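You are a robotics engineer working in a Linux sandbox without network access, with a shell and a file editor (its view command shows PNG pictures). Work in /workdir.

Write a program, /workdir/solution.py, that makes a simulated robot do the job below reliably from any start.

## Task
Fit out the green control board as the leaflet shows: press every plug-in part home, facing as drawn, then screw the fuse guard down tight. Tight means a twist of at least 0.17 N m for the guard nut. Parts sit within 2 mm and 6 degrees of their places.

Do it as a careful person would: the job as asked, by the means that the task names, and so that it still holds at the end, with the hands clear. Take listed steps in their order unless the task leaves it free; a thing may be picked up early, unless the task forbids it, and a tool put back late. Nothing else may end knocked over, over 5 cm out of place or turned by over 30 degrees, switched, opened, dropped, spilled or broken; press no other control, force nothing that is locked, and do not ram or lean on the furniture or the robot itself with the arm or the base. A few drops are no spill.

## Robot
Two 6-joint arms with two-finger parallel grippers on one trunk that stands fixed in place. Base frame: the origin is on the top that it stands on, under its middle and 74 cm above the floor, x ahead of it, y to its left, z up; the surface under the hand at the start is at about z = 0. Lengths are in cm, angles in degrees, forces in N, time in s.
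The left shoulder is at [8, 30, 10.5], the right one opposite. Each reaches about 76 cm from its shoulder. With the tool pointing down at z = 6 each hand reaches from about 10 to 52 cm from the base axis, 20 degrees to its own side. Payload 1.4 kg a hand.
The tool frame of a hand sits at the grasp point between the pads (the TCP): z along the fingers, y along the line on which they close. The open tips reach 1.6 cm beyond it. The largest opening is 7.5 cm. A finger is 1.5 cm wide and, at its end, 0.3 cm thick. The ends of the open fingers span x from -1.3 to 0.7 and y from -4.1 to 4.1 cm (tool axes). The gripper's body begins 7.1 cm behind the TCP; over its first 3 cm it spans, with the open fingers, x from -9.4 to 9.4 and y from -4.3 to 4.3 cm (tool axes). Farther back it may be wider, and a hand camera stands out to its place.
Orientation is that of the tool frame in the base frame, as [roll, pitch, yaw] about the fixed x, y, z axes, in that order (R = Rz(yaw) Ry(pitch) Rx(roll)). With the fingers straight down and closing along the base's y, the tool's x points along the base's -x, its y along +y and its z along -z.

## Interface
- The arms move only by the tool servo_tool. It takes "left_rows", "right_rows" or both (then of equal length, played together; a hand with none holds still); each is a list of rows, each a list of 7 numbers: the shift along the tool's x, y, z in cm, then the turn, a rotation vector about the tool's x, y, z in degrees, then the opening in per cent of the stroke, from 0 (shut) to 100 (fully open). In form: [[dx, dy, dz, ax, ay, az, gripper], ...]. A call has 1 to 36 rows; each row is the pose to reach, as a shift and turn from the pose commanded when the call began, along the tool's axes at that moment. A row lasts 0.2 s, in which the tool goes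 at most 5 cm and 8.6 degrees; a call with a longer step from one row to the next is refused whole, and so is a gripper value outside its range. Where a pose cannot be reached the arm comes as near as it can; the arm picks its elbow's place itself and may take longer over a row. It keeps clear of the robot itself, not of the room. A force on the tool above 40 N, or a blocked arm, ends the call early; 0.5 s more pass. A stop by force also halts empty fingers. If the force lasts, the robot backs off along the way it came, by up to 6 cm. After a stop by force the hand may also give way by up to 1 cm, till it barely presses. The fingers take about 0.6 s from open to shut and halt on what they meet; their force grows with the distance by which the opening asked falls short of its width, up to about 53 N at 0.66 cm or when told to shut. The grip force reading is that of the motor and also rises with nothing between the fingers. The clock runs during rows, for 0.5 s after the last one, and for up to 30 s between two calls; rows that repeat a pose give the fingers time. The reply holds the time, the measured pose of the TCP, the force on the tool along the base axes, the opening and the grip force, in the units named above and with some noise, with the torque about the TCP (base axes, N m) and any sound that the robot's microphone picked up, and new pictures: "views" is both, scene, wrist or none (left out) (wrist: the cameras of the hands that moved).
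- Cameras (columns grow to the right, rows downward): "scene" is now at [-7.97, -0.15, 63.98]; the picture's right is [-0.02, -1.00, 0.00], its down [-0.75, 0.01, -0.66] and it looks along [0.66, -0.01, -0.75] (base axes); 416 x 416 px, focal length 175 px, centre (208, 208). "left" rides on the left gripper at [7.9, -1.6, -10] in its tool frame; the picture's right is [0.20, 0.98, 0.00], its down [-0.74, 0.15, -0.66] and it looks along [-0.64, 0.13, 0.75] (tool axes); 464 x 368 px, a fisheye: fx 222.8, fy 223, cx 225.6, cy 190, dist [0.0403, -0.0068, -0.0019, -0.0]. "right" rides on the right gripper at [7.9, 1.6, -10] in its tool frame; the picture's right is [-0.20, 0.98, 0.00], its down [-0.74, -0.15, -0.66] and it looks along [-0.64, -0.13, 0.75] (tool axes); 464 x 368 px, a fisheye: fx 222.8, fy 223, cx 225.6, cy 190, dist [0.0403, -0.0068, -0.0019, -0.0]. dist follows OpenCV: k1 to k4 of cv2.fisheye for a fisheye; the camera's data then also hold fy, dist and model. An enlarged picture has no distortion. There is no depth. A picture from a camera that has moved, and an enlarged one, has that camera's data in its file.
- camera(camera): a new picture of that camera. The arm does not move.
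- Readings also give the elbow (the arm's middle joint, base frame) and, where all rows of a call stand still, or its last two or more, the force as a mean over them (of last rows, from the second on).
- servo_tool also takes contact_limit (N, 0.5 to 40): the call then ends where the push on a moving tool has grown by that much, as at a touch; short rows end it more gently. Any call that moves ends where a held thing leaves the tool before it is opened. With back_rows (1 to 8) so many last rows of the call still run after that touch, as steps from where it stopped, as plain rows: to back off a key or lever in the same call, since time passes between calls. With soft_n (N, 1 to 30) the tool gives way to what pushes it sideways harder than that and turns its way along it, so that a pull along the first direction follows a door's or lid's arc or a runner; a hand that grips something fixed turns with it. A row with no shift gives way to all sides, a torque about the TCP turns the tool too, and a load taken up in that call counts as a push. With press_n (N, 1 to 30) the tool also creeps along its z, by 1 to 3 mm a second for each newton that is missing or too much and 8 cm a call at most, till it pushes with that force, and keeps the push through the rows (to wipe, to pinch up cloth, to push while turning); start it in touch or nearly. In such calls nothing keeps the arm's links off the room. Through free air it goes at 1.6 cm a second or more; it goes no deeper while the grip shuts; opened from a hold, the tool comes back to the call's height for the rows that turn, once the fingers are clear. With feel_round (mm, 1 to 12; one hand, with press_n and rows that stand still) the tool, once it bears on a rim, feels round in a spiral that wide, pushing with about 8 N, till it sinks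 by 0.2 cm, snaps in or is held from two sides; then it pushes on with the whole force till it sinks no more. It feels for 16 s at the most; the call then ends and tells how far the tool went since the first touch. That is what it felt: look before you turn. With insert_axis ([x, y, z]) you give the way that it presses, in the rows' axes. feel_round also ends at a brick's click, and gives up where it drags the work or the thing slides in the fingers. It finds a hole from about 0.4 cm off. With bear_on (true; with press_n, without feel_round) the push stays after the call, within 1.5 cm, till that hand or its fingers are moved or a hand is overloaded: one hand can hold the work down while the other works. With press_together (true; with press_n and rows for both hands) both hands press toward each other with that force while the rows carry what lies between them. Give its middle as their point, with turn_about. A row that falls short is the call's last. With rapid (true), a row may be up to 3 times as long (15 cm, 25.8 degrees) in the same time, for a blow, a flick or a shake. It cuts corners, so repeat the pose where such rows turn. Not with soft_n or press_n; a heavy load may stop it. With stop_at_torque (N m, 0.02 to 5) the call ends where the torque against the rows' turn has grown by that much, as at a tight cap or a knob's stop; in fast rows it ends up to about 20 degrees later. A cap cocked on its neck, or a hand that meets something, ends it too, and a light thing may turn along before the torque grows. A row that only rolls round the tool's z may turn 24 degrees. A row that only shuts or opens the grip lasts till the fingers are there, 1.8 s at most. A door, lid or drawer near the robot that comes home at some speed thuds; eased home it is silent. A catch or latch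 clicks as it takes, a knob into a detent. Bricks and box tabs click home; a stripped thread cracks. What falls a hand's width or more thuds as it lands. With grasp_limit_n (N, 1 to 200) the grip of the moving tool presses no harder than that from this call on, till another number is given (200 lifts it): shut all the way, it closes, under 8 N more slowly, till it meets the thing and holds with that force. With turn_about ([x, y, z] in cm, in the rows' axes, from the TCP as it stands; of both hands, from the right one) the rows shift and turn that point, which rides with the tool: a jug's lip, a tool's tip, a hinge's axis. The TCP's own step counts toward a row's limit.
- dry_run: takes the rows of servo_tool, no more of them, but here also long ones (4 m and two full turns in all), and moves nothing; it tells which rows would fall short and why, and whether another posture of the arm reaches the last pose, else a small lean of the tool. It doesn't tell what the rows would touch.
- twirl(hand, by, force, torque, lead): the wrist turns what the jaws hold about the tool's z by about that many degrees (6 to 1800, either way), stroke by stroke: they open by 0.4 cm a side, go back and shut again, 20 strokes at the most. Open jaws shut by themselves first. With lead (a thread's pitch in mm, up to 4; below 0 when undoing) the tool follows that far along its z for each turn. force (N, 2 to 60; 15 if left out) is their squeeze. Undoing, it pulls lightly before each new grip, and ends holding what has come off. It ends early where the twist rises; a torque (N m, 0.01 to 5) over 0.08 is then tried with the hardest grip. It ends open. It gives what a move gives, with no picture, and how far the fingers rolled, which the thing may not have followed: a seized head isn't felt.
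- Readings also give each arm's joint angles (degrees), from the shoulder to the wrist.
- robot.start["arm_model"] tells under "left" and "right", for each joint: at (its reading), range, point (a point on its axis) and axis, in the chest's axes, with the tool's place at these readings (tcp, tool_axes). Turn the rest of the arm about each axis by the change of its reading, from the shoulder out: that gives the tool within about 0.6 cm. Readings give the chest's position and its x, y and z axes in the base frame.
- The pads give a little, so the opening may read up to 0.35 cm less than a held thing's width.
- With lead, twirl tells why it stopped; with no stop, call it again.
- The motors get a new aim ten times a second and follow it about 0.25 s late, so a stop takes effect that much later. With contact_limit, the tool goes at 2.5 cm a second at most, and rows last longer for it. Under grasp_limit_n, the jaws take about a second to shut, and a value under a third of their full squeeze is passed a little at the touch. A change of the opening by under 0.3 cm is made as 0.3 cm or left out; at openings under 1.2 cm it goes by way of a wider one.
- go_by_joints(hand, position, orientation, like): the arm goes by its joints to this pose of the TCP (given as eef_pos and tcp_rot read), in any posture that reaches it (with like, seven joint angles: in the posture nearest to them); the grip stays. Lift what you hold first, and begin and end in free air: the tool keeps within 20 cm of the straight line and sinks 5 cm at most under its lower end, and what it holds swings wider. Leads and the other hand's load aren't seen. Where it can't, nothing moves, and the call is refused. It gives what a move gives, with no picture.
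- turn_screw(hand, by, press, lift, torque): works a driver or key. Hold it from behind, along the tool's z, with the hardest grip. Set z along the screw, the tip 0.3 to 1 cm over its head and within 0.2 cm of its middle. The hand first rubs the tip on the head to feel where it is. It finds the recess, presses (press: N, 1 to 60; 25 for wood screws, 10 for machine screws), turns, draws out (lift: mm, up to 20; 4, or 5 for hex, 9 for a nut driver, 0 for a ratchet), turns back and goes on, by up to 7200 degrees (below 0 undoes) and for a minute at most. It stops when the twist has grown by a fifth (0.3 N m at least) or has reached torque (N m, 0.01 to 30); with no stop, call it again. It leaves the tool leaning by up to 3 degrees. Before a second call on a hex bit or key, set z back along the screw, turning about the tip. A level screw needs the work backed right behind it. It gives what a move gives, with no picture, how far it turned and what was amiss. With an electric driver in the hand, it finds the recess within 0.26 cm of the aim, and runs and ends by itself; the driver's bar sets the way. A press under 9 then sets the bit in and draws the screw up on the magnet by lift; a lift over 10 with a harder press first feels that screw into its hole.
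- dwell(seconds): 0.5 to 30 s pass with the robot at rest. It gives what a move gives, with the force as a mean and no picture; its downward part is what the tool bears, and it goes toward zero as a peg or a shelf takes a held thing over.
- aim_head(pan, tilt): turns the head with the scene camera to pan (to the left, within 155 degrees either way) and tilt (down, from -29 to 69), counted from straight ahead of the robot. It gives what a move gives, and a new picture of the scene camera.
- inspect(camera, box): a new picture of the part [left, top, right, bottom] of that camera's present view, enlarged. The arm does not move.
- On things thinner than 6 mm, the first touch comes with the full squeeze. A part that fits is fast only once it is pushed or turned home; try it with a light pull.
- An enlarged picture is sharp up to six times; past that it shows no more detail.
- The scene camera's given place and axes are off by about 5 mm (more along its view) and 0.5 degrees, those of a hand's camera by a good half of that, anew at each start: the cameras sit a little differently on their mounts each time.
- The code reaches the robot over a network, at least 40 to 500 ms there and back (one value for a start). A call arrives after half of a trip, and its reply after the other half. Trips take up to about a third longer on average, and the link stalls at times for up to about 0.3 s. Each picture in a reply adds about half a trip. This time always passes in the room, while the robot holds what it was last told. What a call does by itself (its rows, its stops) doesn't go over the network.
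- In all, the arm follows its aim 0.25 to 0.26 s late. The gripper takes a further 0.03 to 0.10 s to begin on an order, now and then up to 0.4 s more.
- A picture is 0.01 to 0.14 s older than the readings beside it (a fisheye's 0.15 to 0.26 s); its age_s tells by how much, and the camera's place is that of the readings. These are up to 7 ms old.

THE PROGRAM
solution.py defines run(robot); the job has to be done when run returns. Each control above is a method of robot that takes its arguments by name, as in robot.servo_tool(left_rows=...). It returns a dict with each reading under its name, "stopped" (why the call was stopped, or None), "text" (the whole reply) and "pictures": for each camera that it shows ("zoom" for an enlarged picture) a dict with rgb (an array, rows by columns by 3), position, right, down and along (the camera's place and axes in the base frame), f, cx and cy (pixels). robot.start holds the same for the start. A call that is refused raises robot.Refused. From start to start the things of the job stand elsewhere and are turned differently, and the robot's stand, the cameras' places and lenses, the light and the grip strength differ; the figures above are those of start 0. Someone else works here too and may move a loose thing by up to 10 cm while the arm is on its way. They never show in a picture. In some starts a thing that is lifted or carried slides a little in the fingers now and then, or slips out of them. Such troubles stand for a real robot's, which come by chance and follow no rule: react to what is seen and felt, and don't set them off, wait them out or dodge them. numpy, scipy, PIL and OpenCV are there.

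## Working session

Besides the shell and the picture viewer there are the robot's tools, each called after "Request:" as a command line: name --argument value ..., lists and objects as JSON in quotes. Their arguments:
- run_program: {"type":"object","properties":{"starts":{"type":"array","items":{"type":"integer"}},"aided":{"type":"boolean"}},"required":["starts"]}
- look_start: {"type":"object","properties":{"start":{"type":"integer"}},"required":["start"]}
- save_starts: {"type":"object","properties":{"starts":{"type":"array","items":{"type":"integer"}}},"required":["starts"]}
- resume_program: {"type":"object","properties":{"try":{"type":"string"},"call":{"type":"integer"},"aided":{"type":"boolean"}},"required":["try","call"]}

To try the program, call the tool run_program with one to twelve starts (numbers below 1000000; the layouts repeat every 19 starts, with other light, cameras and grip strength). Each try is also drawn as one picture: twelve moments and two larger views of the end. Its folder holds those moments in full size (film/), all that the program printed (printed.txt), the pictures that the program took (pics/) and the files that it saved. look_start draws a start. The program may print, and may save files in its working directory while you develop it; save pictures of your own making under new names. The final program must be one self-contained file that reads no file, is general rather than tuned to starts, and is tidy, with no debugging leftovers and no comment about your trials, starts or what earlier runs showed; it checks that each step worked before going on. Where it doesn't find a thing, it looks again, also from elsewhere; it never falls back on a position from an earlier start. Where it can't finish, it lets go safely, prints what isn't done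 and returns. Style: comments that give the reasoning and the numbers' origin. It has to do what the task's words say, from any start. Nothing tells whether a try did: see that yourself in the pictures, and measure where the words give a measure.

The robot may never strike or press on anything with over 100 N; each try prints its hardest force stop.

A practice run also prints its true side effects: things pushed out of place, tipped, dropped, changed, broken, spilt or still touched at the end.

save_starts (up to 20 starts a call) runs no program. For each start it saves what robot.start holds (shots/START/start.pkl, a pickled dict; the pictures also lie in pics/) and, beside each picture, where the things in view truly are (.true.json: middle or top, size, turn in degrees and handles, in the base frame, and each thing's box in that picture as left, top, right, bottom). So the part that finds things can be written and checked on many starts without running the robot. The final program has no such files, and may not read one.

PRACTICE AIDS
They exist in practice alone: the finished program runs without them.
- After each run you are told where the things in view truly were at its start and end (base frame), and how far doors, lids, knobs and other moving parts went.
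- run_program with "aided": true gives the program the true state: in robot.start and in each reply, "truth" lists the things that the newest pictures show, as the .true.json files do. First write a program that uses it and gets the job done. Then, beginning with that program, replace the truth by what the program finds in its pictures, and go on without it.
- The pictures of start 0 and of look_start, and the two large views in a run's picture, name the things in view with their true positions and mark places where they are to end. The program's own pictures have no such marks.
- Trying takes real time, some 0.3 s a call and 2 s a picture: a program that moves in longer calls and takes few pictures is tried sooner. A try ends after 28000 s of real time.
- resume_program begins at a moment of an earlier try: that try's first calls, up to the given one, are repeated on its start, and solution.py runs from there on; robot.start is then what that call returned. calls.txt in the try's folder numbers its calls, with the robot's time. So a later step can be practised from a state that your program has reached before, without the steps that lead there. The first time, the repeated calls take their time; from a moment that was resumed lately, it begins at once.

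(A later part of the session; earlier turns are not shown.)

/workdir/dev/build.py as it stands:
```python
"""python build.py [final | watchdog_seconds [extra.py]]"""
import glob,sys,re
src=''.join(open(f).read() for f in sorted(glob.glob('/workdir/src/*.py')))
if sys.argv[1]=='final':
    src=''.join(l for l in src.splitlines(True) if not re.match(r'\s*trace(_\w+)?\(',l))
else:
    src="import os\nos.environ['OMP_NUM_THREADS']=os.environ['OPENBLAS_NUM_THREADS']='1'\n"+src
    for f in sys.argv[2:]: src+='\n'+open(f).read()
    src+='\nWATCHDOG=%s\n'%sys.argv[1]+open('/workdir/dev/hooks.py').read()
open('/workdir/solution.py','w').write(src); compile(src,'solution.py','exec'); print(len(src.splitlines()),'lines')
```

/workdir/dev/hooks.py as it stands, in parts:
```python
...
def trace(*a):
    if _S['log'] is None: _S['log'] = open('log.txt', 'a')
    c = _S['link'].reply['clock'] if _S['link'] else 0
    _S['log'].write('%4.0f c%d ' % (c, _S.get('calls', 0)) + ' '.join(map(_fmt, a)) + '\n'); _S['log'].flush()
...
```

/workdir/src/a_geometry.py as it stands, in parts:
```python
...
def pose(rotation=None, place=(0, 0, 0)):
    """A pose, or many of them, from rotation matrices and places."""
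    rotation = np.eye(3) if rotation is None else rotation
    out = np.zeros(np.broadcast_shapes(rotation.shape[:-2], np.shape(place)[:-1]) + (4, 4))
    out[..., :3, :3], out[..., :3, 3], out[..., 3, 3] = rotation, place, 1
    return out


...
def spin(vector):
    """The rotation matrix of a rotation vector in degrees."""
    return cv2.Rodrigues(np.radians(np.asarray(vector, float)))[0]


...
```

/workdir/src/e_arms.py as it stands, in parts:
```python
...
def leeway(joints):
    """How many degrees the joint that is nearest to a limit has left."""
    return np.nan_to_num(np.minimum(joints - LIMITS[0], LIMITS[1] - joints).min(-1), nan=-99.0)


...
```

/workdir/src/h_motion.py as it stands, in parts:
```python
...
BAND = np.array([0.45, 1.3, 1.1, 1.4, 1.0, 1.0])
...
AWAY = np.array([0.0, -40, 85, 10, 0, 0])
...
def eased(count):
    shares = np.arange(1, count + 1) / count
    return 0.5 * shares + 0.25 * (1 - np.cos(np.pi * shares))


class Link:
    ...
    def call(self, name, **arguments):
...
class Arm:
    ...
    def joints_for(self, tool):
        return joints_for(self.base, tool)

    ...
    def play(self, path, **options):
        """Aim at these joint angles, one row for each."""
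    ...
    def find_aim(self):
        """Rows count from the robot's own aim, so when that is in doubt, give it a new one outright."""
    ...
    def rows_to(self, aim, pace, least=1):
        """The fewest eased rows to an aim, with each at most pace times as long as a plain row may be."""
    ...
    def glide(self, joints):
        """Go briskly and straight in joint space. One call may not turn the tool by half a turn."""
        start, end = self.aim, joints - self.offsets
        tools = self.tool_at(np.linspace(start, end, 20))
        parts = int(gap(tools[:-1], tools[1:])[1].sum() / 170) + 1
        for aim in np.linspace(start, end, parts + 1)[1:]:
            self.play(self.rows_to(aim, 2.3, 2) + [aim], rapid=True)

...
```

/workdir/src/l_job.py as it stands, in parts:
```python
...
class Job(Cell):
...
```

```bash
cd /workdir; for k in 8 2; do echo == $k; W=230 ./L 016_start$k 'STEP|TROUBLE|hover|start|push|press|FEEL|felt|ease|relaxed|TWIRL|twirled|chain|KEY|STOPPED|settle|board off|touch' | cut -c1-420; done
```

```text
== 8
  94 c79 STEP yellow fuse 94.20
 114 c83 chain 8.22 left w 2.1 dip 0.7 z [-1.  -0.3  0. ] right w 2.9 dip 1.6 z [ 0.  0. -1.]
 120 c86 settle left [-0.12 -0.33 -0.05] 0.31
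 122 c87 settle left [0.24 0.15 0.15] 0.53
 124 c88 settle left [ 0.03  0.01 -0.04] 0.17
 129 c93 chain 7.34 left w 2.1 dip 0.7 z [-0.9 -0.3 -0.3] right w 2.9 dip 1.3 z [ 0.  0. -1.]
 133 c96 chain 8.92 left w 2.1 dip 0.7 z [-0.8 -0.2 -0.5] right w 2.9 dip 1.0 z [1.  0.  0.3] left w 0.9 dip 1.6 z [ 0.  -0.3 -1. ]
 142 c102 settle right [ 0.35 -1.05 -0.  ] 2.19
 144 c103 settle right [-0.11  0.44 -0.06] 1.29
 146 c104 settle right [-0.08  0.26  0.  ] 0.62
 148 c105 settle right [ 0.02 -0.07  0.05] 0.28
 151 c107 settle right [ 0.25 -0.61  0.02] 1.01
 153 c108 settle right [-0.03  0.06  0.01] 0.14
 159 c113 chain 4.77 right w 2.9 dip 1.0 z [ 1.  -0.   0.3] left w 0.9 dip 1.6 z [ 0.  -0.3 -1. ]
 177 c123 settle left [-0.02 -0.22 -0.23] 0.67
 179 c124 settle left [-0.08 -0.13 -0.12] 0.56
 181 c125 settle left [-0.04  0.11  0.11] 0.31
 183 c126 settle left [0.01 0.01 0.02] 0.23
 186 c128 settle left [-0.25 -0.21 -0.27] 0.71
 188 c129 settle left [-0.01 -0.09  0.01] 0.15
 190 c130 settle left [ 0.04 -0.01 -0.04] 0.65
 196 c135 chain 0.46 left w 0.9 dip 1.6 z [ 0.  -0.3 -1. ]
 204 c141 board off [-0.14 -0.05 -0.05] [-0.17  0.62 -0.05]
 204 c141 hover [-0.35  0.35  1.56] [-4.35 -0.56 -0.47]
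 207 c142 settle left [0.11 0.02 0.16] 0.53
 209 c143 settle left [-0.23  0.05  0.01] 0.59
 211 c144 settle left [-0.01  0.11 -0.04] 0.23
 213 c145 settle left [-0.06 -0.05 -0.05] 0.19
 213 c147 board off [-0.16 -0.09  0.09] [-0.33  0.5  -0.55]
 213 c147 hover [ 0.1  -0.18 -0.54] [ 2.53  0.74 -0.28]
 216 c148 settle left [-0.28 -0.16 -0.53] 0.91
 218 c149 settle left [ 0.07  0.14 -0.04] 0.34
 220 c150 settle left [ 0.02 -0.03  0.17] 0.16
 222 c151 settle left [-0.06  0.05  0.09] 0.12
 222 c153 board off [-0.18 -0.09  0.1 ] [-0.26  0.59 -0.58]
 222 c153 hover [-0.04  0.01  0.01] [-0.16  0.31 -0.27]
 222 c153 start [-0.04  0.01  1.43] [-0.16  0.31 -0.27] [0. 0. 0.] 
 224 c154 push [0.01 0.01 0.86] [-0.38  0.32 -0.1 ] [-0.3 -0.6  0.7] 
 226 c155 push [-0.02 -0.06  0.79] [-0.51  0.34 -0.1 ] [-0.7 -1.1  2.7] 
 227 c156 push [-0.01 -0.06  0.67] [-0.51  0.34 -0.1 ] [-0.1 -0.1  6.1] 
 228 c157 push [-0.01 -0.07  0.58] [-0.62  0.33 -0.11] [-0.6 -0.6  9.3] 
 228 c158   #49 touch
 245 c159 KEY the left tool went since the first touch [-0.07, -0.02, -0.16]
 245 c159 FEEL clock: 245.3
le 0.1, 0.0, 99.5, -2.6, 89.2, 0.7] | right_elbow: [-9.0, -30.2, 30.71] | left joints allow a turn about the tool's z of: [180.0, -60.0] | the left tool went since the first touch: [-0.07, -0.02, -0.16] | chest position: [-0.0, -0
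 245 c159 felt [-0.14  0.13  0.37] [-1.66 -0.02 -0.61] [-1.7  1.7  7.4] 
 245 c160   #50 felt
 247 c161 ease [-0.04  0.08  0.07] [-1.44 -0.34 -0.23] [-2.9  2.9  3.2] 
 248 c162 ease [-0.03  0.07  0.13] [-1.45 -0.3  -0.23] [-3.7  3.5  0.6] 
 250 c163 press [-0.08  0.06  0.24] [-1.51 -0.23 -0.23] [-3.   2.3  4.5] 
 251 c164 press [-0.09  0.07  0.25] [-1.53 -0.2  -0.24] [-2.2  2.   8.2] 
 252 c165 press [-0.1   0.07  0.26] [-1.56 -0.16 -0.24] [-2.4  0.6  8.7] 
 253 c166 press [-0.12  0.08  0.28] [-1.59 -0.12 -0.24] [-2.   1.8 11.4] 
 255 c167 KEY heard snap
 255 c167 press [-0.15  0.09 -0.1 ] [-1.73  0.01 -0.16] [-1.8  1.3 10.6] 
 256 c168 press [-0.17  0.09 -0.1 ] [-1.76  0.04 -0.16] [-1.8  1.2 14.5] 
 257 c169 press [-0.14  0.07 -0.15] [-1.86  0.13 -0.19] [-1.8  0.9 17.9] 
 258 c170 press [-0.14  0.07 -0.18] [-1.96  0.32 -0.26] [-1.3  2.4 19.6] 
 260 c171 press [-0.17  0.12 -0.2 ] [-2.07  0.51 -0.2 ] [-2.7  2.8 21.2] 
 261 c172 press [-0.17  0.13 -0.23] [-2.29  0.69 -0.16] [-2.2  2.9 23.1] 
 262 c173 press [-0.16  0.13 -0.27] [-2.39  0.88 -0.22] [-3.2  3.8 24.9] 
 264 c174 press [-0.1   0.17 -0.34] [-2.39  0.88 -0.22] [-3.6  3.5 26.7] 
 264 c175   #51 pushed
 266 c176 relaxed [-0.07  0.02 -0.19] [-2.48  0.89 -0.13] [-1.8  3.4  2.7] 
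== 2
  91 c76 STEP arming plug 91.00
 114 c79 TROUBLE the right hand has nowhere to look from
 121 c92 STEP arming plug 121.00
 140 c95 TROUBLE the right hand has nowhere to look from
 148 c108 STEP arming plug 147.80
 166 c110 TROUBLE the right hand has nowhere to look from
 173 c123 STEP arming plug 173.00
 194 c126 TROUBLE the right hand has nowhere to look from
 201 c139 STEP radio 200.90
 225 c145 chain 6.43 right w 3.4 dip 1.6 z [ 0.  -0.9  0.5] left w 2.2 dip 1.6 z [ 0.5  0.  -0.9]
 230 c148 settle right [ 0.04  0.09 -0.01] 0.21
 232 c149 settle right [-0.14 -0.1  -0.1 ] 0.19
 235 c150 settle right [-0.01 -0.06  0.03] 0.10
 241 c155 chain 5.65 right w 3.4 dip 1.6 z [ 0.  -0.8  0.6] left w 2.2 dip 1.6 z [ 0.5  0.  -0.9]
 250 c161 chain 5.78 right w 3.4 dip 1.6 z [-0.  -0.8  0.6] left w 2.2 dip 1.6 z [ 0.5  0.  -0.9]
 262 c168 settle left [-0.19  0.16 -0.  ] 0.69
 264 c169 settle left [ 0.13  0.22 -0.19] 0.23
 266 c170 settle left [ 0.17 -0.06 -0.11] 0.46
 268 c171 settle left [-0.11 -0.02  0.16] 0.31
 271 c173 settle left [-0.24  0.19 -0.04] 0.61
 273 c174 settle left [0.15 0.1  0.  ] 0.22
 275 c175 settle left [-0.02  0.13 -0.03] 0.44
 278 c176 settle left [-0.04 -0.16 -0.06] 0.53
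 285 c181 chain 1.72 left w 2.2 dip 1.6 z [ 0.5  0.  -0.9]
 291 c186 board off [-0.1  -0.04  0.15] [-0.1   0.66 -0.02]
 291 c186 hover [-0.12 -0.23  1.05] [ 0.53 -3.08 -1.44]
 295 c187 settle left [0.2  0.04 0.25] 0.44
 297 c188 settle left [-0.27  0.1  -0.08] 0.74
 299 c189 settle left [-0.06  0.06 -0.24] 0.02
 301 c190 settle left [-0.11  0.08 -0.29] 0.16
 301 c192 board off [-0.13 -0.12  0.27] [-0.25  0.64 -0.08]
 301 c192 hover [-0.01 -0.05 -0.52] [-0.19  3.65  0.85]
 304 c193 settle left [-0.3   0.02 -0.44] 0.80
 306 c194 settle left [-0.23  0.03 -0.36] 0.26
 309 c195 settle left [0.05 0.1  0.32] 0.18
 311 c196 settle left [0.22 0.14 0.29] 0.49
 311 c198 board off [-0.12 -0.12  0.26] [-0.25  0.59 -0.17]
 311 c198 hover [ 0.13 -0.12  0.49] [ 0.61 -8.55 -1.06]
 314 c199 settle left [-0.01 -0.01  0.03] 0.29
 314 c199 start [-0.02  0.01  1.45] [-0.27  0.02  0.1 ] [0. 0. 0.] 
 316 c200 push [0.08 0.05 0.88] [ 0.2  -0.27  0.18] [0.  0.1 3. ] 
 318 c201 push [0.1  0.05 0.87] [ 0.4  -0.6   0.16] [-1.3  0.   3.4] 
 319 c202 push [0.12 0.02 0.86] [ 0.52 -0.95  0.19] [0.  0.9 4.1] 
 320 c203 push [0.11 0.02 0.85] [ 0.62 -1.06  0.14] [0.3 0.8 4.5] 
 322 c204 push [0.11 0.02 0.87] [ 0.74 -1.29  0.18] [-1.2  1.6  4.7] 
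 323 c205 push [0.11 0.01 0.88] [ 0.84 -1.64  0.12] [-1.   1.6  6.1] 
 325 c206 push [0.11 0.02 0.86] [ 0.96 -1.87  0.16] [-1.2  2.6  7.7] 
 326 c207 push [0.11 0.01 0.82] [ 1.06 -2.17  0.19] [-0.3  2.8  9. ] 
 327 c208 push [ 0.14 -0.02  0.74] [ 1.07 -2.17  0.18] [-2.1  3.4  7.8] 
 329 c209 push [ 0.15 -0.05  0.71] [ 1.16 -2.37  0.11] [-1.1  4.8 12.1] 
 329 c210   #57 touch
 346 c211 KEY the left tool went since the first touch [-0.02, -0.02, -0.1]
 346 c211 FEEL clock: 346.1
le .0, 99.9, -4.9, 86.8, 5.8] | right_elbow: [-9.12, -29.78, 30.6] | left joints allow a turn about the tool's z of: [100.0, -130.0] | the left tool went since the first touch: [-0.02, -0.02, -0.1] | chest position: [-0.01, 0.0, 1
 346 c211 felt [0.06 0.14 0.62] [ 1.51 -1.83  0.37] [-3.5  4.  10.2] 
 346 c212   #58 felt
 348 c213 ease [ 0.03 -0.04  0.49] [ 1.5  -1.61  0.19] [-2.6  6.2  4.3] 
 349 c214 ease [-0.    0.04  0.49] [ 1.48 -1.6   0.24] [-3.8  7.2  0.7] 
 351 c215 press [0.07 0.02 0.56] [ 1.52 -1.71  0.2 ] [-3.1  5.4  4. ] 
 352 c216 press [0.06 0.05 0.54] [ 1.52 -1.71  0.21] [-1.3  4.4  7.3] 
 353 c217 press [0.08 0.05 0.54] [ 1.52 -1.72  0.21] [-1.7  4.7  8.4] 
 355 c218 press [0.08 0.04 0.53] [ 1.64 -1.96  0.24] [-1.5  4.3 11.1] 
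 356 c219 press [ 0.11 -0.03  0.54] [ 1.75 -2.31  0.16] [-1.8  4.6 12.8] 
 358 c220 press [0.1  0.01 0.51] [ 1.85 -2.51  0.21] [-2.5  4.7 13.8] 
 359 c221 press [0.09 0.   0.44] [ 1.96 -2.71  0.25] [-2.6  6.9 14.8] 
 360 c222 press [0.07 0.01 0.19] [ 1.95 -2.91  0.26] [-2.3  8.8 13.7] 
 362 c223 press [ 0.08 -0.    0.16] [ 1.95 -3.02  0.26] [-3.3  8.4 17.1] 
 363 c224 press [ 0.09 -0.04  0.13] [ 2.04 -3.21  0.19] [-3.6  8.8 17.8] 
 364 c225 press [ 0.11 -0.09  0.1 ] [ 2.04 -3.21  0.17] [-3.2 10.6 19.5] 
 366 c226 press [ 0.11 -0.06  0.06] [ 2.03 -3.52  0.19] [-3.2 10.8 20. ] 
 366 c227   #59 pushed
 368 c228 relaxed [0.02 0.05 0.23] [ 2.08 -3.48  0.31] [-2.9  7.8  0.7] 
```

```bash
cd /workdir && for k in 8 2 0 12; do tail -1 runs/016_start$k/log.txt; done; for k in 0 12; do echo == $k; W=230 ./L 016_start$k 'STEP|TROUBLE|hover|start|push|press|FEEL|felt|ease|relaxed|TWIRL|twirled|chain|KEY|STOPPED|board off|touch|examine|follow' | cut -c1-200; done; ls runs/016_start0; ls runs/016_start12/pics | wc -l
```

```text
 270 c178 END real 474.88 cpu 24.88
 372 c230 END real 623.70 cpu 74.24
 176 c113 END real 297.14 cpu 27.78
 372 c246 END real 651.90 cpu 130.96
== 0
  93 c73 STEP standoff 93.00
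 117 c79   #28 examine standoff sup 0.45 merit 1.24
 117 c79   #31 follow standoff sup 0.39 merit 1.14
 117 c79 chain 1.55 right w 1.3 dip 2.5 z [0.  0.3 1. ]
 121 c81   #32 follow standoff sup 0.80 merit 2.60
 131 c86   #33 follow standoff sup 0.79 merit 3.43
 142 c92   #34 follow standoff sup 0.35 merit 0.14
 142 c92 chain 2.25 right w 1.3 dip 2.5 z [0.  0.3 0.9]
 146 c95   #35 follow standoff sup 0.32 merit -0.71
 146 c95 TROUBLE the standoff isn't where it should be
 146 c95 STEP standoff 146.40
 146 c95 chain 2.25 right w 1.3 dip 2.5 z [0.  0.3 0.9]
 149 c97   #36 follow standoff sup 0.48 merit -1.09
 149 c98 board off [-0.15 -0.02  0.04] [-0.02  0.38 -0.51]
 149 c98 hover [-0.01 -0.05  0.06] [11.28 -1.05  0.37]
 159 c103   #38 follow standoff sup 0.23 merit -1.92
 159 c103 TROUBLE the standoff isn't where it should be
 159 c103 STEP standoff 159.20
 159 c103 chain 2.98 right w 1.3 dip 2.5 z [0.  0.5 0.9]
 162 c105   #39 follow standoff sup 0.51 merit -1.19
 162 c106 board off [0.05 0.15 0.15] [0.36 0.11 0.29]
 162 c106 hover [-0.29  0.04 -1.78] [ 1.34  1.96 -0.66]
 172 c111   #41 follow standoff sup 0.32 merit -1.93
 172 c111 TROUBLE the standoff isn't where it should be
 172 c111 STEP standoff 171.90
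 172 c111 chain 3.33 right w 1.3 dip 2.5 z [0.  0.5 0.9]
 176 c113   #42 follow standoff sup 0.29 merit -2.02
 176 c113 TROUBLE the standoff isn't where it should be
== 12
  96 c80 STEP standoff 96.20
 121 c85   #28 examine standoff sup 0.34 merit 0.50
 121 c85 TROUBLE there is no standoff where the head saw one
 128 c98 STEP standoff 127.60
 150 c103   #32 examine standoff sup 0.52 merit 0.88
 150 c103 TROUBLE there is no standoff where the head saw one
 157 c116 STEP standoff 156.90
 180 c122   #36 examine standoff sup 0.12 merit 2.72
 180 c122 TROUBLE there is no standoff where the head saw one
 187 c135 STEP standoff 187.20
 187 c135 TROUBLE no standoff is in sight
 203 c146 STEP standoff 203.30
 203 c146 TROUBLE no standoff is in sight
 220 c157 STEP standoff 220.00
 220 c157 TROUBLE no standoff is in sight
 237 c168 STEP standoff 237.40
 237 c168 TROUBLE no standoff is in sight
 255 c179 STEP standoff 255.30
 255 c179 TROUBLE no standoff is in sight
 273 c190 STEP guard 272.80
 296 c194   #55 examine guard sup 0.88
 296 c194   #57 follow guard sup 0.88 merit 52.81
 296 c194 chain 0.13 right w 4.2 dip 1.0 z [ 0.  0. -1.]
 300 c198   #58 follow guard sup 0.83 merit 24.89
 305 c202   #59 follow guard sup 0.80 merit 26.16
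 322 c212   #60 follow guard sup 0.84 merit 27.01
 322 c212 chain 0.07 right w 4.2 dip 1.0 z [-0. -0. -1.]
 330 c218   #61 follow guard sup 0.83 merit 22.97
 330 c219 board off [ 0.02 -0.06  0.26] [0.22 0.13 0.12]
 330 c219 hover [ 0.1  -0.08  1.24] [ 0.8   0.14 -1.23]
 339 c225   #63 follow guard sup 0.75 merit 21.98
 339 c226 board off [0.05 0.05 0.3 ] [0.33 0.16 0.03]
 339 c226 hover [ 0.11 -0.11 -0.11] [ 0.1  -0.17  0.46]
 349 c232   #65 follow guard sup 0.80 merit 23.34
 349 c233 board off [0.07 0.05 0.3 ] [ 0.4   0.12 -0.02]
 349 c233 hover [-0.11  0.08  0.2 ] [ 0.27  0.16 -0.04]
 359 c237 start [-0.01  0.01  1.73] [0.22 0.05 0.31] [0. 0. 0.] 
 361 c238 push [ 0.05 -0.23  1.11] [-0.5  -0.18 -0.19] [ 0.9 -0.6  7.5] 
 361 c239   #67 touch
 361 c240   #68 touch
 367 c241 STOPPED stopped in row 3 (right hand): it sank and bears again, or is held from two sides; the commanded pose is now the measured one nce the first touch: [0.15, 0.32, -2.14]
 367 c241 KEY the right tool went since the first touch [0.15, 0.32, -2.14]
 367 c241 KEY stopped in row 3 (right hand) it sank and bears again, or is held from two sides; the commanded pose is now the measured one
 367 c241 FEEL clock: 367.1
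le  -40.0] | the right tool went since the first touch: [0.15, 0.32, -2.14] | chest position: [0.02, 0.01, 10.5] | chest axes: [[1.0, 0.0, 0.0001], [0.0, 1.0, 0.0], [-0.0001, 0.0, 1.0]] | head pan, ti
 367 c241 felt [-0.28 -0.16 -1.16] [ 0.03 -1.16  0.21] [0.4 0.8 2.7] 
 367 c242   #69 felt
 367 c243   #70 felt
 369 c244 relaxed [-0.2  -0.06 -1.06] [ 0.16 -1.13  0.02] [ 0.6 -0.3  0.4] 
calls.txt
d
film
film.png
log.txt
pics
printed.txt
solution.py
324
```

```bash
cd /workdir/dev && python show.py 016_start0 28 31-36 38 39 x0.75 && cp ../tmp/a.png ../tmp/b.png && python show.py 016_start12 28 32 36 67-70 x0.75
```

```text
(no output)
```

View /workdir/tmp/b.png

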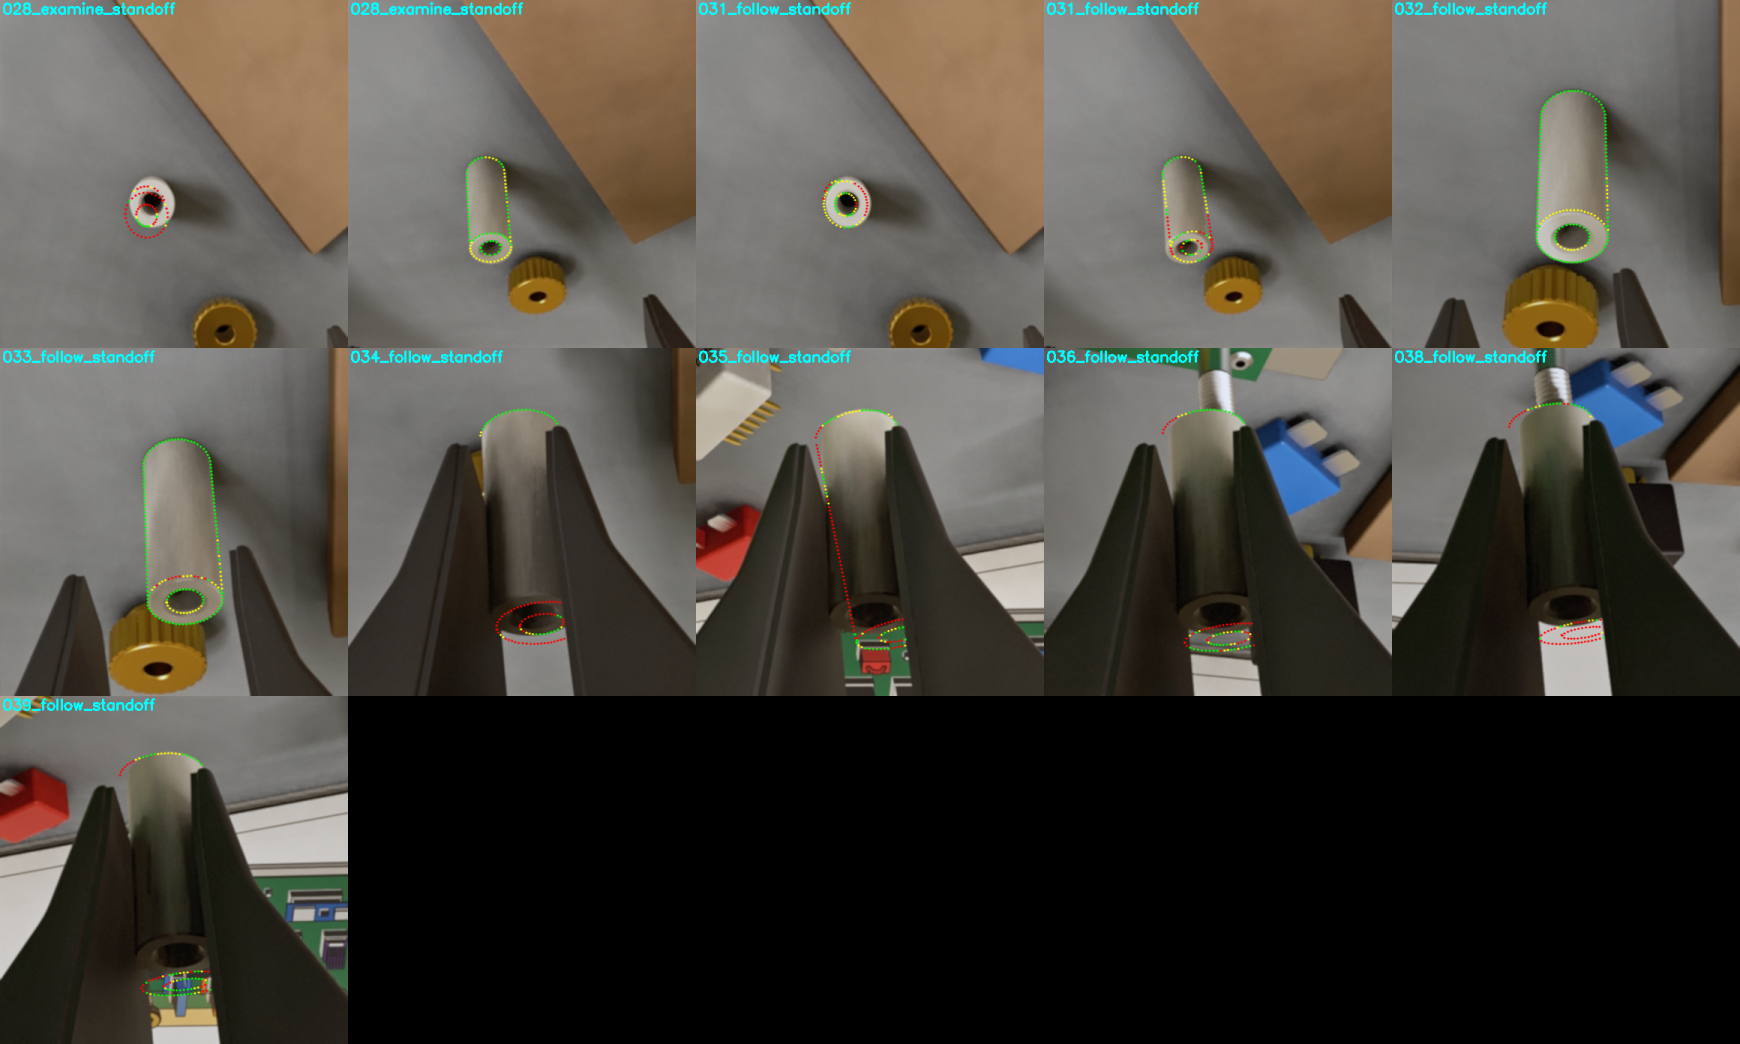

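View /workdir/tmp/a.png

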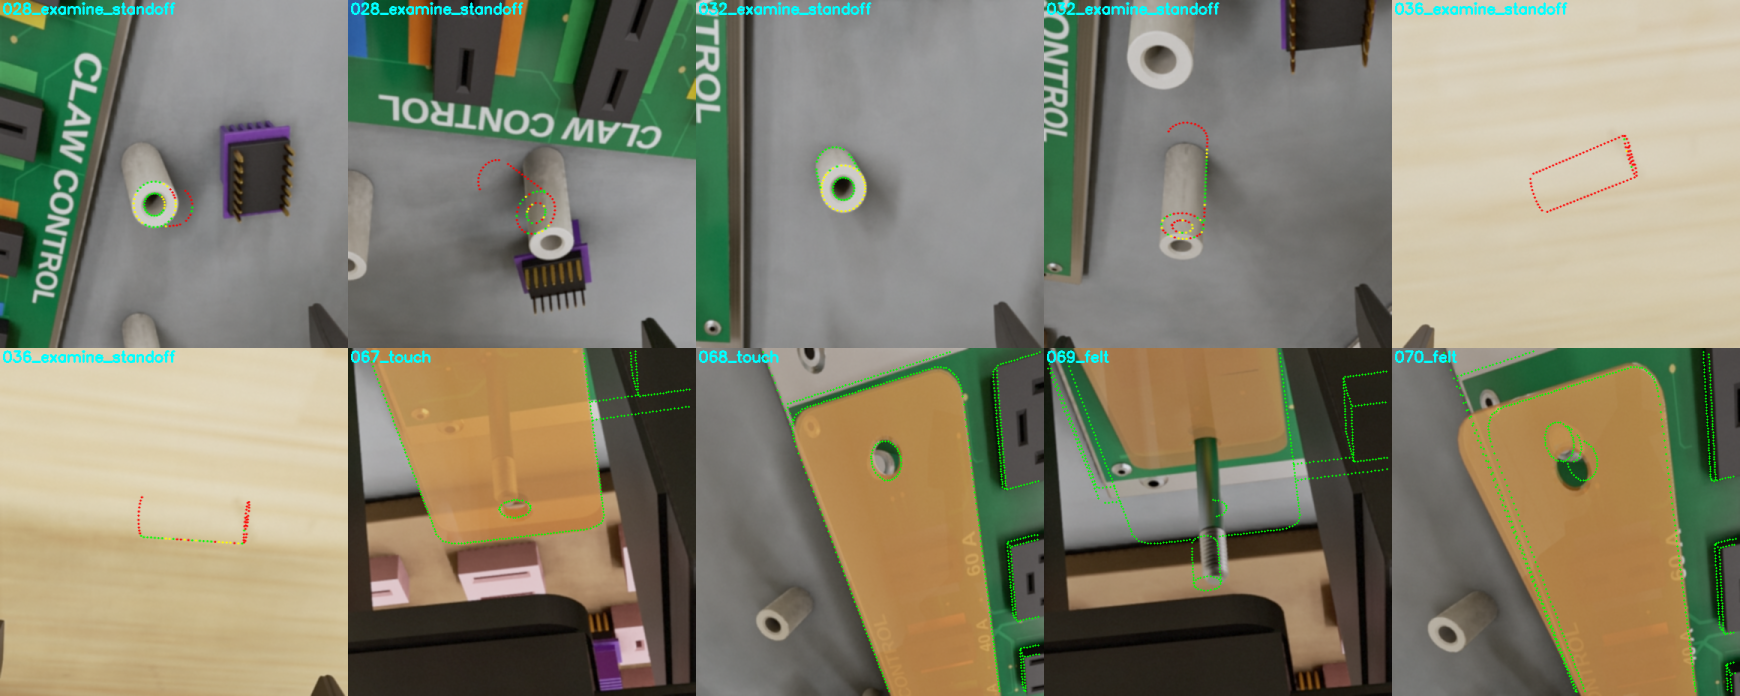

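```bash
cd /workdir
cat > tmp/x4.py <<'EOF'
import os,pickle
_k=int(os.getcwd().split('start')[-1])
def _runx(self):
    OUT=[]; rng=np.random.default_rng(_k)
    for arm in self.arms:
        arm.find_aim(); arm.glide(arm.joints - [0, 20, 0, 0, 0, 0]); arm.glide(AWAY)
    arm=self.arms[0]
    down=spin(180*X)
    P=[pose(down,(33,3,13)),pose(spin(-22*Y)@spin(30*Z)@down,(47,18,13)),pose(spin(70*X*-1)@spin(-30*Y)@down,(28,2,22))]
    def rec(*tag):
        OUT.append((tag,arm.aim.copy(),arm.read,np.array(arm.link.reply['left_joint angles']),arm.force,arm.link.reply['clock'])); pickle.dump(OUT,open('out.pkl','wb'))
    for ip,T in enumerate(P):
        q=arm.joints_for(T)
        trace('posture',q)
        if not leeway(q)>5: continue
        arm.glide(q-[0,10,0,0,0,0]); arm.glide(q)
        def ramp(a,b,sh): return [a+s*(b-a) for s in sh]
        if _k==0:
            for rep in range(3):
                s=rng.choice([-1,1],6); back=q-s*3*BAND
                arm.play(arm.rows_to(back,.5,3)+[back]+ramp(back,q,eased(8))+[q]); rec('stair0',ip,rep,s)
                d=[.05,.1,.2][rep]
                for i in range(12):
                    a=arm.aim; arm.play(ramp(a,a+s*d,[.5,1,1])); rec('stair',ip,rep,s)
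                self.link.call('dwell',seconds=4); rec('dwell',ip,rep,s)
        if _k in(19,38):
            s=rng.choice([-1,1],6)
            for L,n,kind in ([(2.6,4,'e'),(4,3,'e'),(4,6,'e'),(4,10,'e')] if _k==19 else [(4,3,'l'),(4,6,'l'),(4,6,'q'),(4,10,'q')]):
                for rep in range(5):
                    g=q+rng.normal(size=6)*.3; back=g-s*L*BAND
                    if rep==0: arm.glide(q+rng.normal(size=6)*3-[0,4,0,0,0,0])
                    u=np.arange(1,n+1)/n; sh={'e':eased(n),'l':u,'q':1-(1-u)**2}[kind]
                    arm.play(arm.rows_to(back,.5,2)+ramp(back,g,sh)+[g]); rec('ramp',ip,(L,n,kind),s,rep)
        if _k==57:
            for hold,n,a0,a1 in [(1,10,2.5,.5),(1,16,2.0,.6),(2,6,1.8,.6),(1,6,2.5,.5)]:
                for rep in range(5):
                    g=q+rng.normal(size=6)*1.0; s=np.array([1,1,-1,1,1,1])
                    rows=arm.rows_to(g,.5,1)+[g+s*BAND*a*(-1)**i for i,a in enumerate(np.linspace(a0,a1,n)) for _ in range(hold)]+[g,g]
                    arm.play(rows,rapid=True); rec('dither',ip,(hold,n,a0,a1),s,rep)
Job.run=_runx
EOF
python dev/build.py 700 tmp/x4.py
```

```text
2252 lines
```

Request:
run_program --starts '[0,19,38,57]'

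```text
start 0: the program ran to its end; ended at 89 s after 50 calls; force stops 0; side effects: none; picture: runs/017_start0/film.png
truly, at the start (base frame, cm): white standoff middle [26.8, -15.4, 2.3], turned -126.0 degrees; white standoff middle [22.6, -35.7, 1.7], turned 45.0 degrees; fuse guard middle [36.6, -30.4, 2.3], turned -90.0 degrees; yellow fuse middle [51.9, 21.3, 0.5], turned 101.0 degrees; green fuse middle [41.6, 41.1, 0.5], turned 111.0 degrees; orange fuse middle [48.4, -11.3, 0.5], turned -171.0 degrees; blue fuse middle [43.6, 9.9, 0.5], turned 146.0 degrees; driver module middle [48.0, 30.3, 1.3], turned -1.0 degrees; driver module middle [25.8, 38.4, 1.4], turned -159.0 degrees; driver module middle [50.7, 29.2, 1.4], turned -169.0 degrees; cube relay middle [27.7, 35.3, 1.8], turned 89.0 degrees; cube relay middle [48.7, 12.1, 1.7], turned 96.0 degrees; processor module middle [19.2, 11.9, 1.1], turned 144.0 degrees; radio module middle [42.3, 0.7, 1.1], turned -52.0 degrees; arming plug middle [51.0, -1.1, 0.7], turned 114.0 degrees; guard nut middle [44.3, -23.0, 0.8], turned -16.0 degrees
truly, at the end (base frame, cm): white standoff middle [22.6, -35.7, 1.7], turned 45.0 degrees; fuse guard middle [36.6, -30.4, 2.3], turned -90.0 degrees; green fuse middle [41.6, 41.1, 0.5], turned 111.0 degrees; orange fuse middle [48.4, -11.3, 0.5], turned -171.0 degrees; blue fuse middle [43.6, 9.9, 0.5], turned 146.0 degrees; driver module middle [48.0, 30.3, 1.3], turned -1.0 degrees; driver module middle [25.8, 38.4, 1.4], turned -159.0 degrees; driver module middle [50.7, 29.2, 1.4], turned -169.0 degrees; cube relay middle [27.7, 35.3, 1.8], turned 89.0 degrees; cube relay middle [48.7, 12.1, 1.7], turned 96.0 degrees; processor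 module middle [19.2, 11.9, 1.1], turned 144.0 degrees; radio module middle [42.3, 0.7, 1.1], turned -52.0 degrees; arming plug middle [51.0, -1.1, 0.7], turned 114.0 degrees; guard nut middle [21.4, -40.7, 0.8], turned 24.0 degrees; module board middle [35.5, 22.6, 1.1], turned -90.0 degrees; control board leaflet middle [64.4, -5.2, 13.3], turned -91.0 degrees

start 19: the program ran to its end; ended at 66 s after 32 calls; force stops 0; side effects: none; picture: runs/017_start19/film.png
truly, at the start (base frame, cm): white standoff middle [26.8, -15.4, 2.3], turned -126.0 degrees; white standoff middle [22.6, -35.7, 1.7], turned 45.0 degrees; fuse guard middle [36.6, -30.4, 2.3], turned -90.0 degrees; yellow fuse middle [51.9, 21.3, 0.5], turned 101.0 degrees; green fuse middle [41.6, 41.1, 0.5], turned 111.0 degrees; orange fuse middle [48.4, -11.3, 0.5], turned -171.0 degrees; blue fuse middle [43.6, 9.9, 0.5], turned 146.0 degrees; driver module middle [48.0, 30.3, 1.3], turned -1.0 degrees; driver module middle [25.8, 38.4, 1.4], turned -159.0 degrees; driver module middle [50.7, 29.2, 1.4], turned -169.0 degrees; cube relay middle [27.7, 35.3, 1.8], turned 89.0 degrees; cube relay middle [48.7, 12.1, 1.7], turned 96.0 degrees; processor module middle [19.2, 11.9, 1.1], turned 144.0 degrees; radio module middle [42.3, 0.7, 1.1], turned -52.0 degrees; arming plug middle [51.0, -1.1, 0.7], turned 114.0 degrees; guard nut middle [44.3, -23.0, 0.8], turned -16.0 degrees
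truly, at the end (base frame, cm): white standoff middle [22.6, -35.7, 1.7], turned 45.0 degrees; fuse guard middle [36.6, -30.4, 2.3], turned -90.0 degrees; yellow fuse middle [51.9, 21.3, 0.5], turned 101.0 degrees; green fuse middle [41.6, 41.1, 0.5], turned 111.0 degrees; orange fuse middle [48.4, -11.3, 0.5], turned -171.0 degrees; blue fuse middle [43.6, 9.9, 0.5], turned 146.0 degrees; driver module middle [48.0, 30.3, 1.3], turned -1.0 degrees; driver module middle [25.8, 38.4, 1.4], turned -159.0 degrees; driver module middle [50.7, 29.2, 1.4], turned -169.0 degrees; cube relay middle [27.7, 35.3, 1.8], turned 89.0 degrees; cube relay middle [48.7, 12.1, 1.7], turned 96.0 degrees; processor module middle [19.2, 11.9, 1.1], turned 144.0 degrees; radio module middle [42.3, 0.7, 1.1], turned -52.0 degrees; arming plug middle [51.0, -1.1, 0.7], turned 114.0 degrees; guard nut middle [21.4, -40.7, 0.8], turned 24.0 degrees; module board middle [35.5, 22.6, 1.1], turned -90.0 degrees

start 38: the program ran to its end; ended at 84 s after 32 calls; force stops 0; side effects: none; picture: runs/017_start38/film.png
truly, at the start (base frame, cm): white standoff middle [26.8, -15.4, 2.3], turned -126.0 degrees; white standoff middle [22.6, -35.7, 1.7], turned 45.0 degrees; fuse guard middle [36.6, -30.4, 2.3], turned -90.0 degrees; yellow fuse middle [51.9, 21.3, 0.5], turned 101.0 degrees; green fuse middle [41.6, 41.1, 0.5], turned 111.0 degrees; orange fuse middle [48.4, -11.3, 0.5], turned -171.0 degrees; blue fuse middle [43.6, 9.9, 0.5], turned 146.0 degrees; driver module middle [48.0, 30.3, 1.3], turned -1.0 degrees; driver module middle [25.8, 38.4, 1.4], turned -159.0 degrees; driver module middle [50.7, 29.2, 1.4], turned -169.0 degrees; cube relay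 middle [27.7, 35.3, 1.8], turned 89.0 degrees; cube relay middle [48.7, 12.1, 1.7], turned 96.0 degrees; processor module middle [19.2, 11.9, 1.1], turned 144.0 degrees; radio module middle [42.3, 0.7, 1.1], turned -52.0 degrees; arming plug middle [51.0, -1.1, 0.7], turned 114.0 degrees; guard nut middle [44.3, -23.0, 0.8], turned -16.0 degrees
truly, at the end (base frame, cm): white standoff middle [22.6, -35.7, 1.7], turned 45.0 degrees; fuse guard middle [36.6, -30.4, 2.3], turned -90.0 degrees; green fuse middle [41.6, 41.1, 0.5], turned 111.0 degrees; orange fuse middle [48.4, -11.3, 0.5], turned -171.0 degrees; blue fuse middle [43.6, 9.9, 0.5], turned 146.0 degrees; driver module middle [48.0, 30.3, 1.3], turned -1.0 degrees; driver module middle [25.8, 38.4, 1.4], turned -159.0 degrees; driver module middle [50.7, 29.2, 1.4], turned -169.0 degrees; cube relay middle [27.7, 35.3, 1.8], turned 89.0 degrees; cube relay middle [48.7, 12.1, 1.7], turned 96.0 degrees; processor module middle [19.2, 11.9, 1.1], turned 144.0 degrees; radio module middle [42.3, 0.7, 1.1], turned -52.0 degrees; arming plug middle [51.0, -1.1, 0.7], turned 114.0 degrees; guard nut middle [21.4, -40.7, 0.8], turned 24.0 degrees; module board middle [35.5, 22.6, 1.1], turned -90.0 degrees; control board leaflet middle [64.4, -5.2, 13.3], turned -91.0 degrees

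start 57: the program ran to its end; ended at 82 s after 28 calls; force stops 0; side effects: none; picture: runs/017_start57/film.png
truly, at the start (base frame, cm): white standoff middle [26.8, -15.4, 2.3], turned -126.0 degrees; white standoff middle [22.6, -35.7, 1.7], turned 45.0 degrees; fuse guard middle [36.6, -30.4, 2.3], turned -90.0 degrees; yellow fuse middle [51.9, 21.3, 0.5], turned 101.0 degrees; green fuse middle [41.6, 41.1, 0.5], turned 111.0 degrees; orange fuse middle [48.4, -11.3, 0.5], turned -171.0 degrees; blue fuse middle [43.6, 9.9, 0.5], turned 146.0 degrees; driver module middle [48.0, 30.3, 1.3], turned -1.0 degrees; driver module middle [25.8, 38.4, 1.4], turned -159.0 degrees; driver module middle [50.7, 29.2, 1.4], turned -169.0 degrees; cube relay middle [27.7, 35.3, 1.8], turned 89.0 degrees; cube relay middle [48.7, 12.1, 1.7], turned 96.0 degrees; processor module middle [19.2, 11.9, 1.1], turned 144.0 degrees; radio module middle [42.3, 0.7, 1.1], turned -52.0 degrees; arming plug middle [51.0, -1.1, 0.7], turned 114.0 degrees; guard nut middle [44.3, -23.0, 0.8], turned -16.0 degrees
truly, at the end (base frame, cm): white standoff middle [22.6, -35.7, 1.7], turned 45.0 degrees; fuse guard middle [36.6, -30.4, 2.3], turned -90.0 degrees; green fuse middle [41.6, 41.1, 0.5], turned 111.0 degrees; orange fuse middle [48.4, -11.3, 0.5], turned -171.0 degrees; blue fuse middle [43.6, 9.9, 0.5], turned 146.0 degrees; driver module middle [48.0, 30.3, 1.3], turned -1.0 degrees; driver module middle [25.8, 38.4, 1.4], turned -159.0 degrees; driver module middle [50.7, 29.2, 1.4], turned -169.0 degrees; cube relay middle [27.7, 35.3, 1.8], turned 89.0 degrees; cube relay middle [48.7, 12.1, 1.7], turned 96.0 degrees; processor module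 middle [19.2, 11.9, 1.1], turned 144.0 degrees; radio module middle [42.3, 0.7, 1.1], turned -52.0 degrees; arming plug middle [51.0, -1.1, 0.7], turned 114.0 degrees; guard nut middle [21.4, -40.7, 0.8], turned 24.0 degrees; module board middle [35.5, 22.6, 1.1], turned -90.0 degrees; control board leaflet middle [64.4, -5.2, 13.3], turned -91.0 degrees
```

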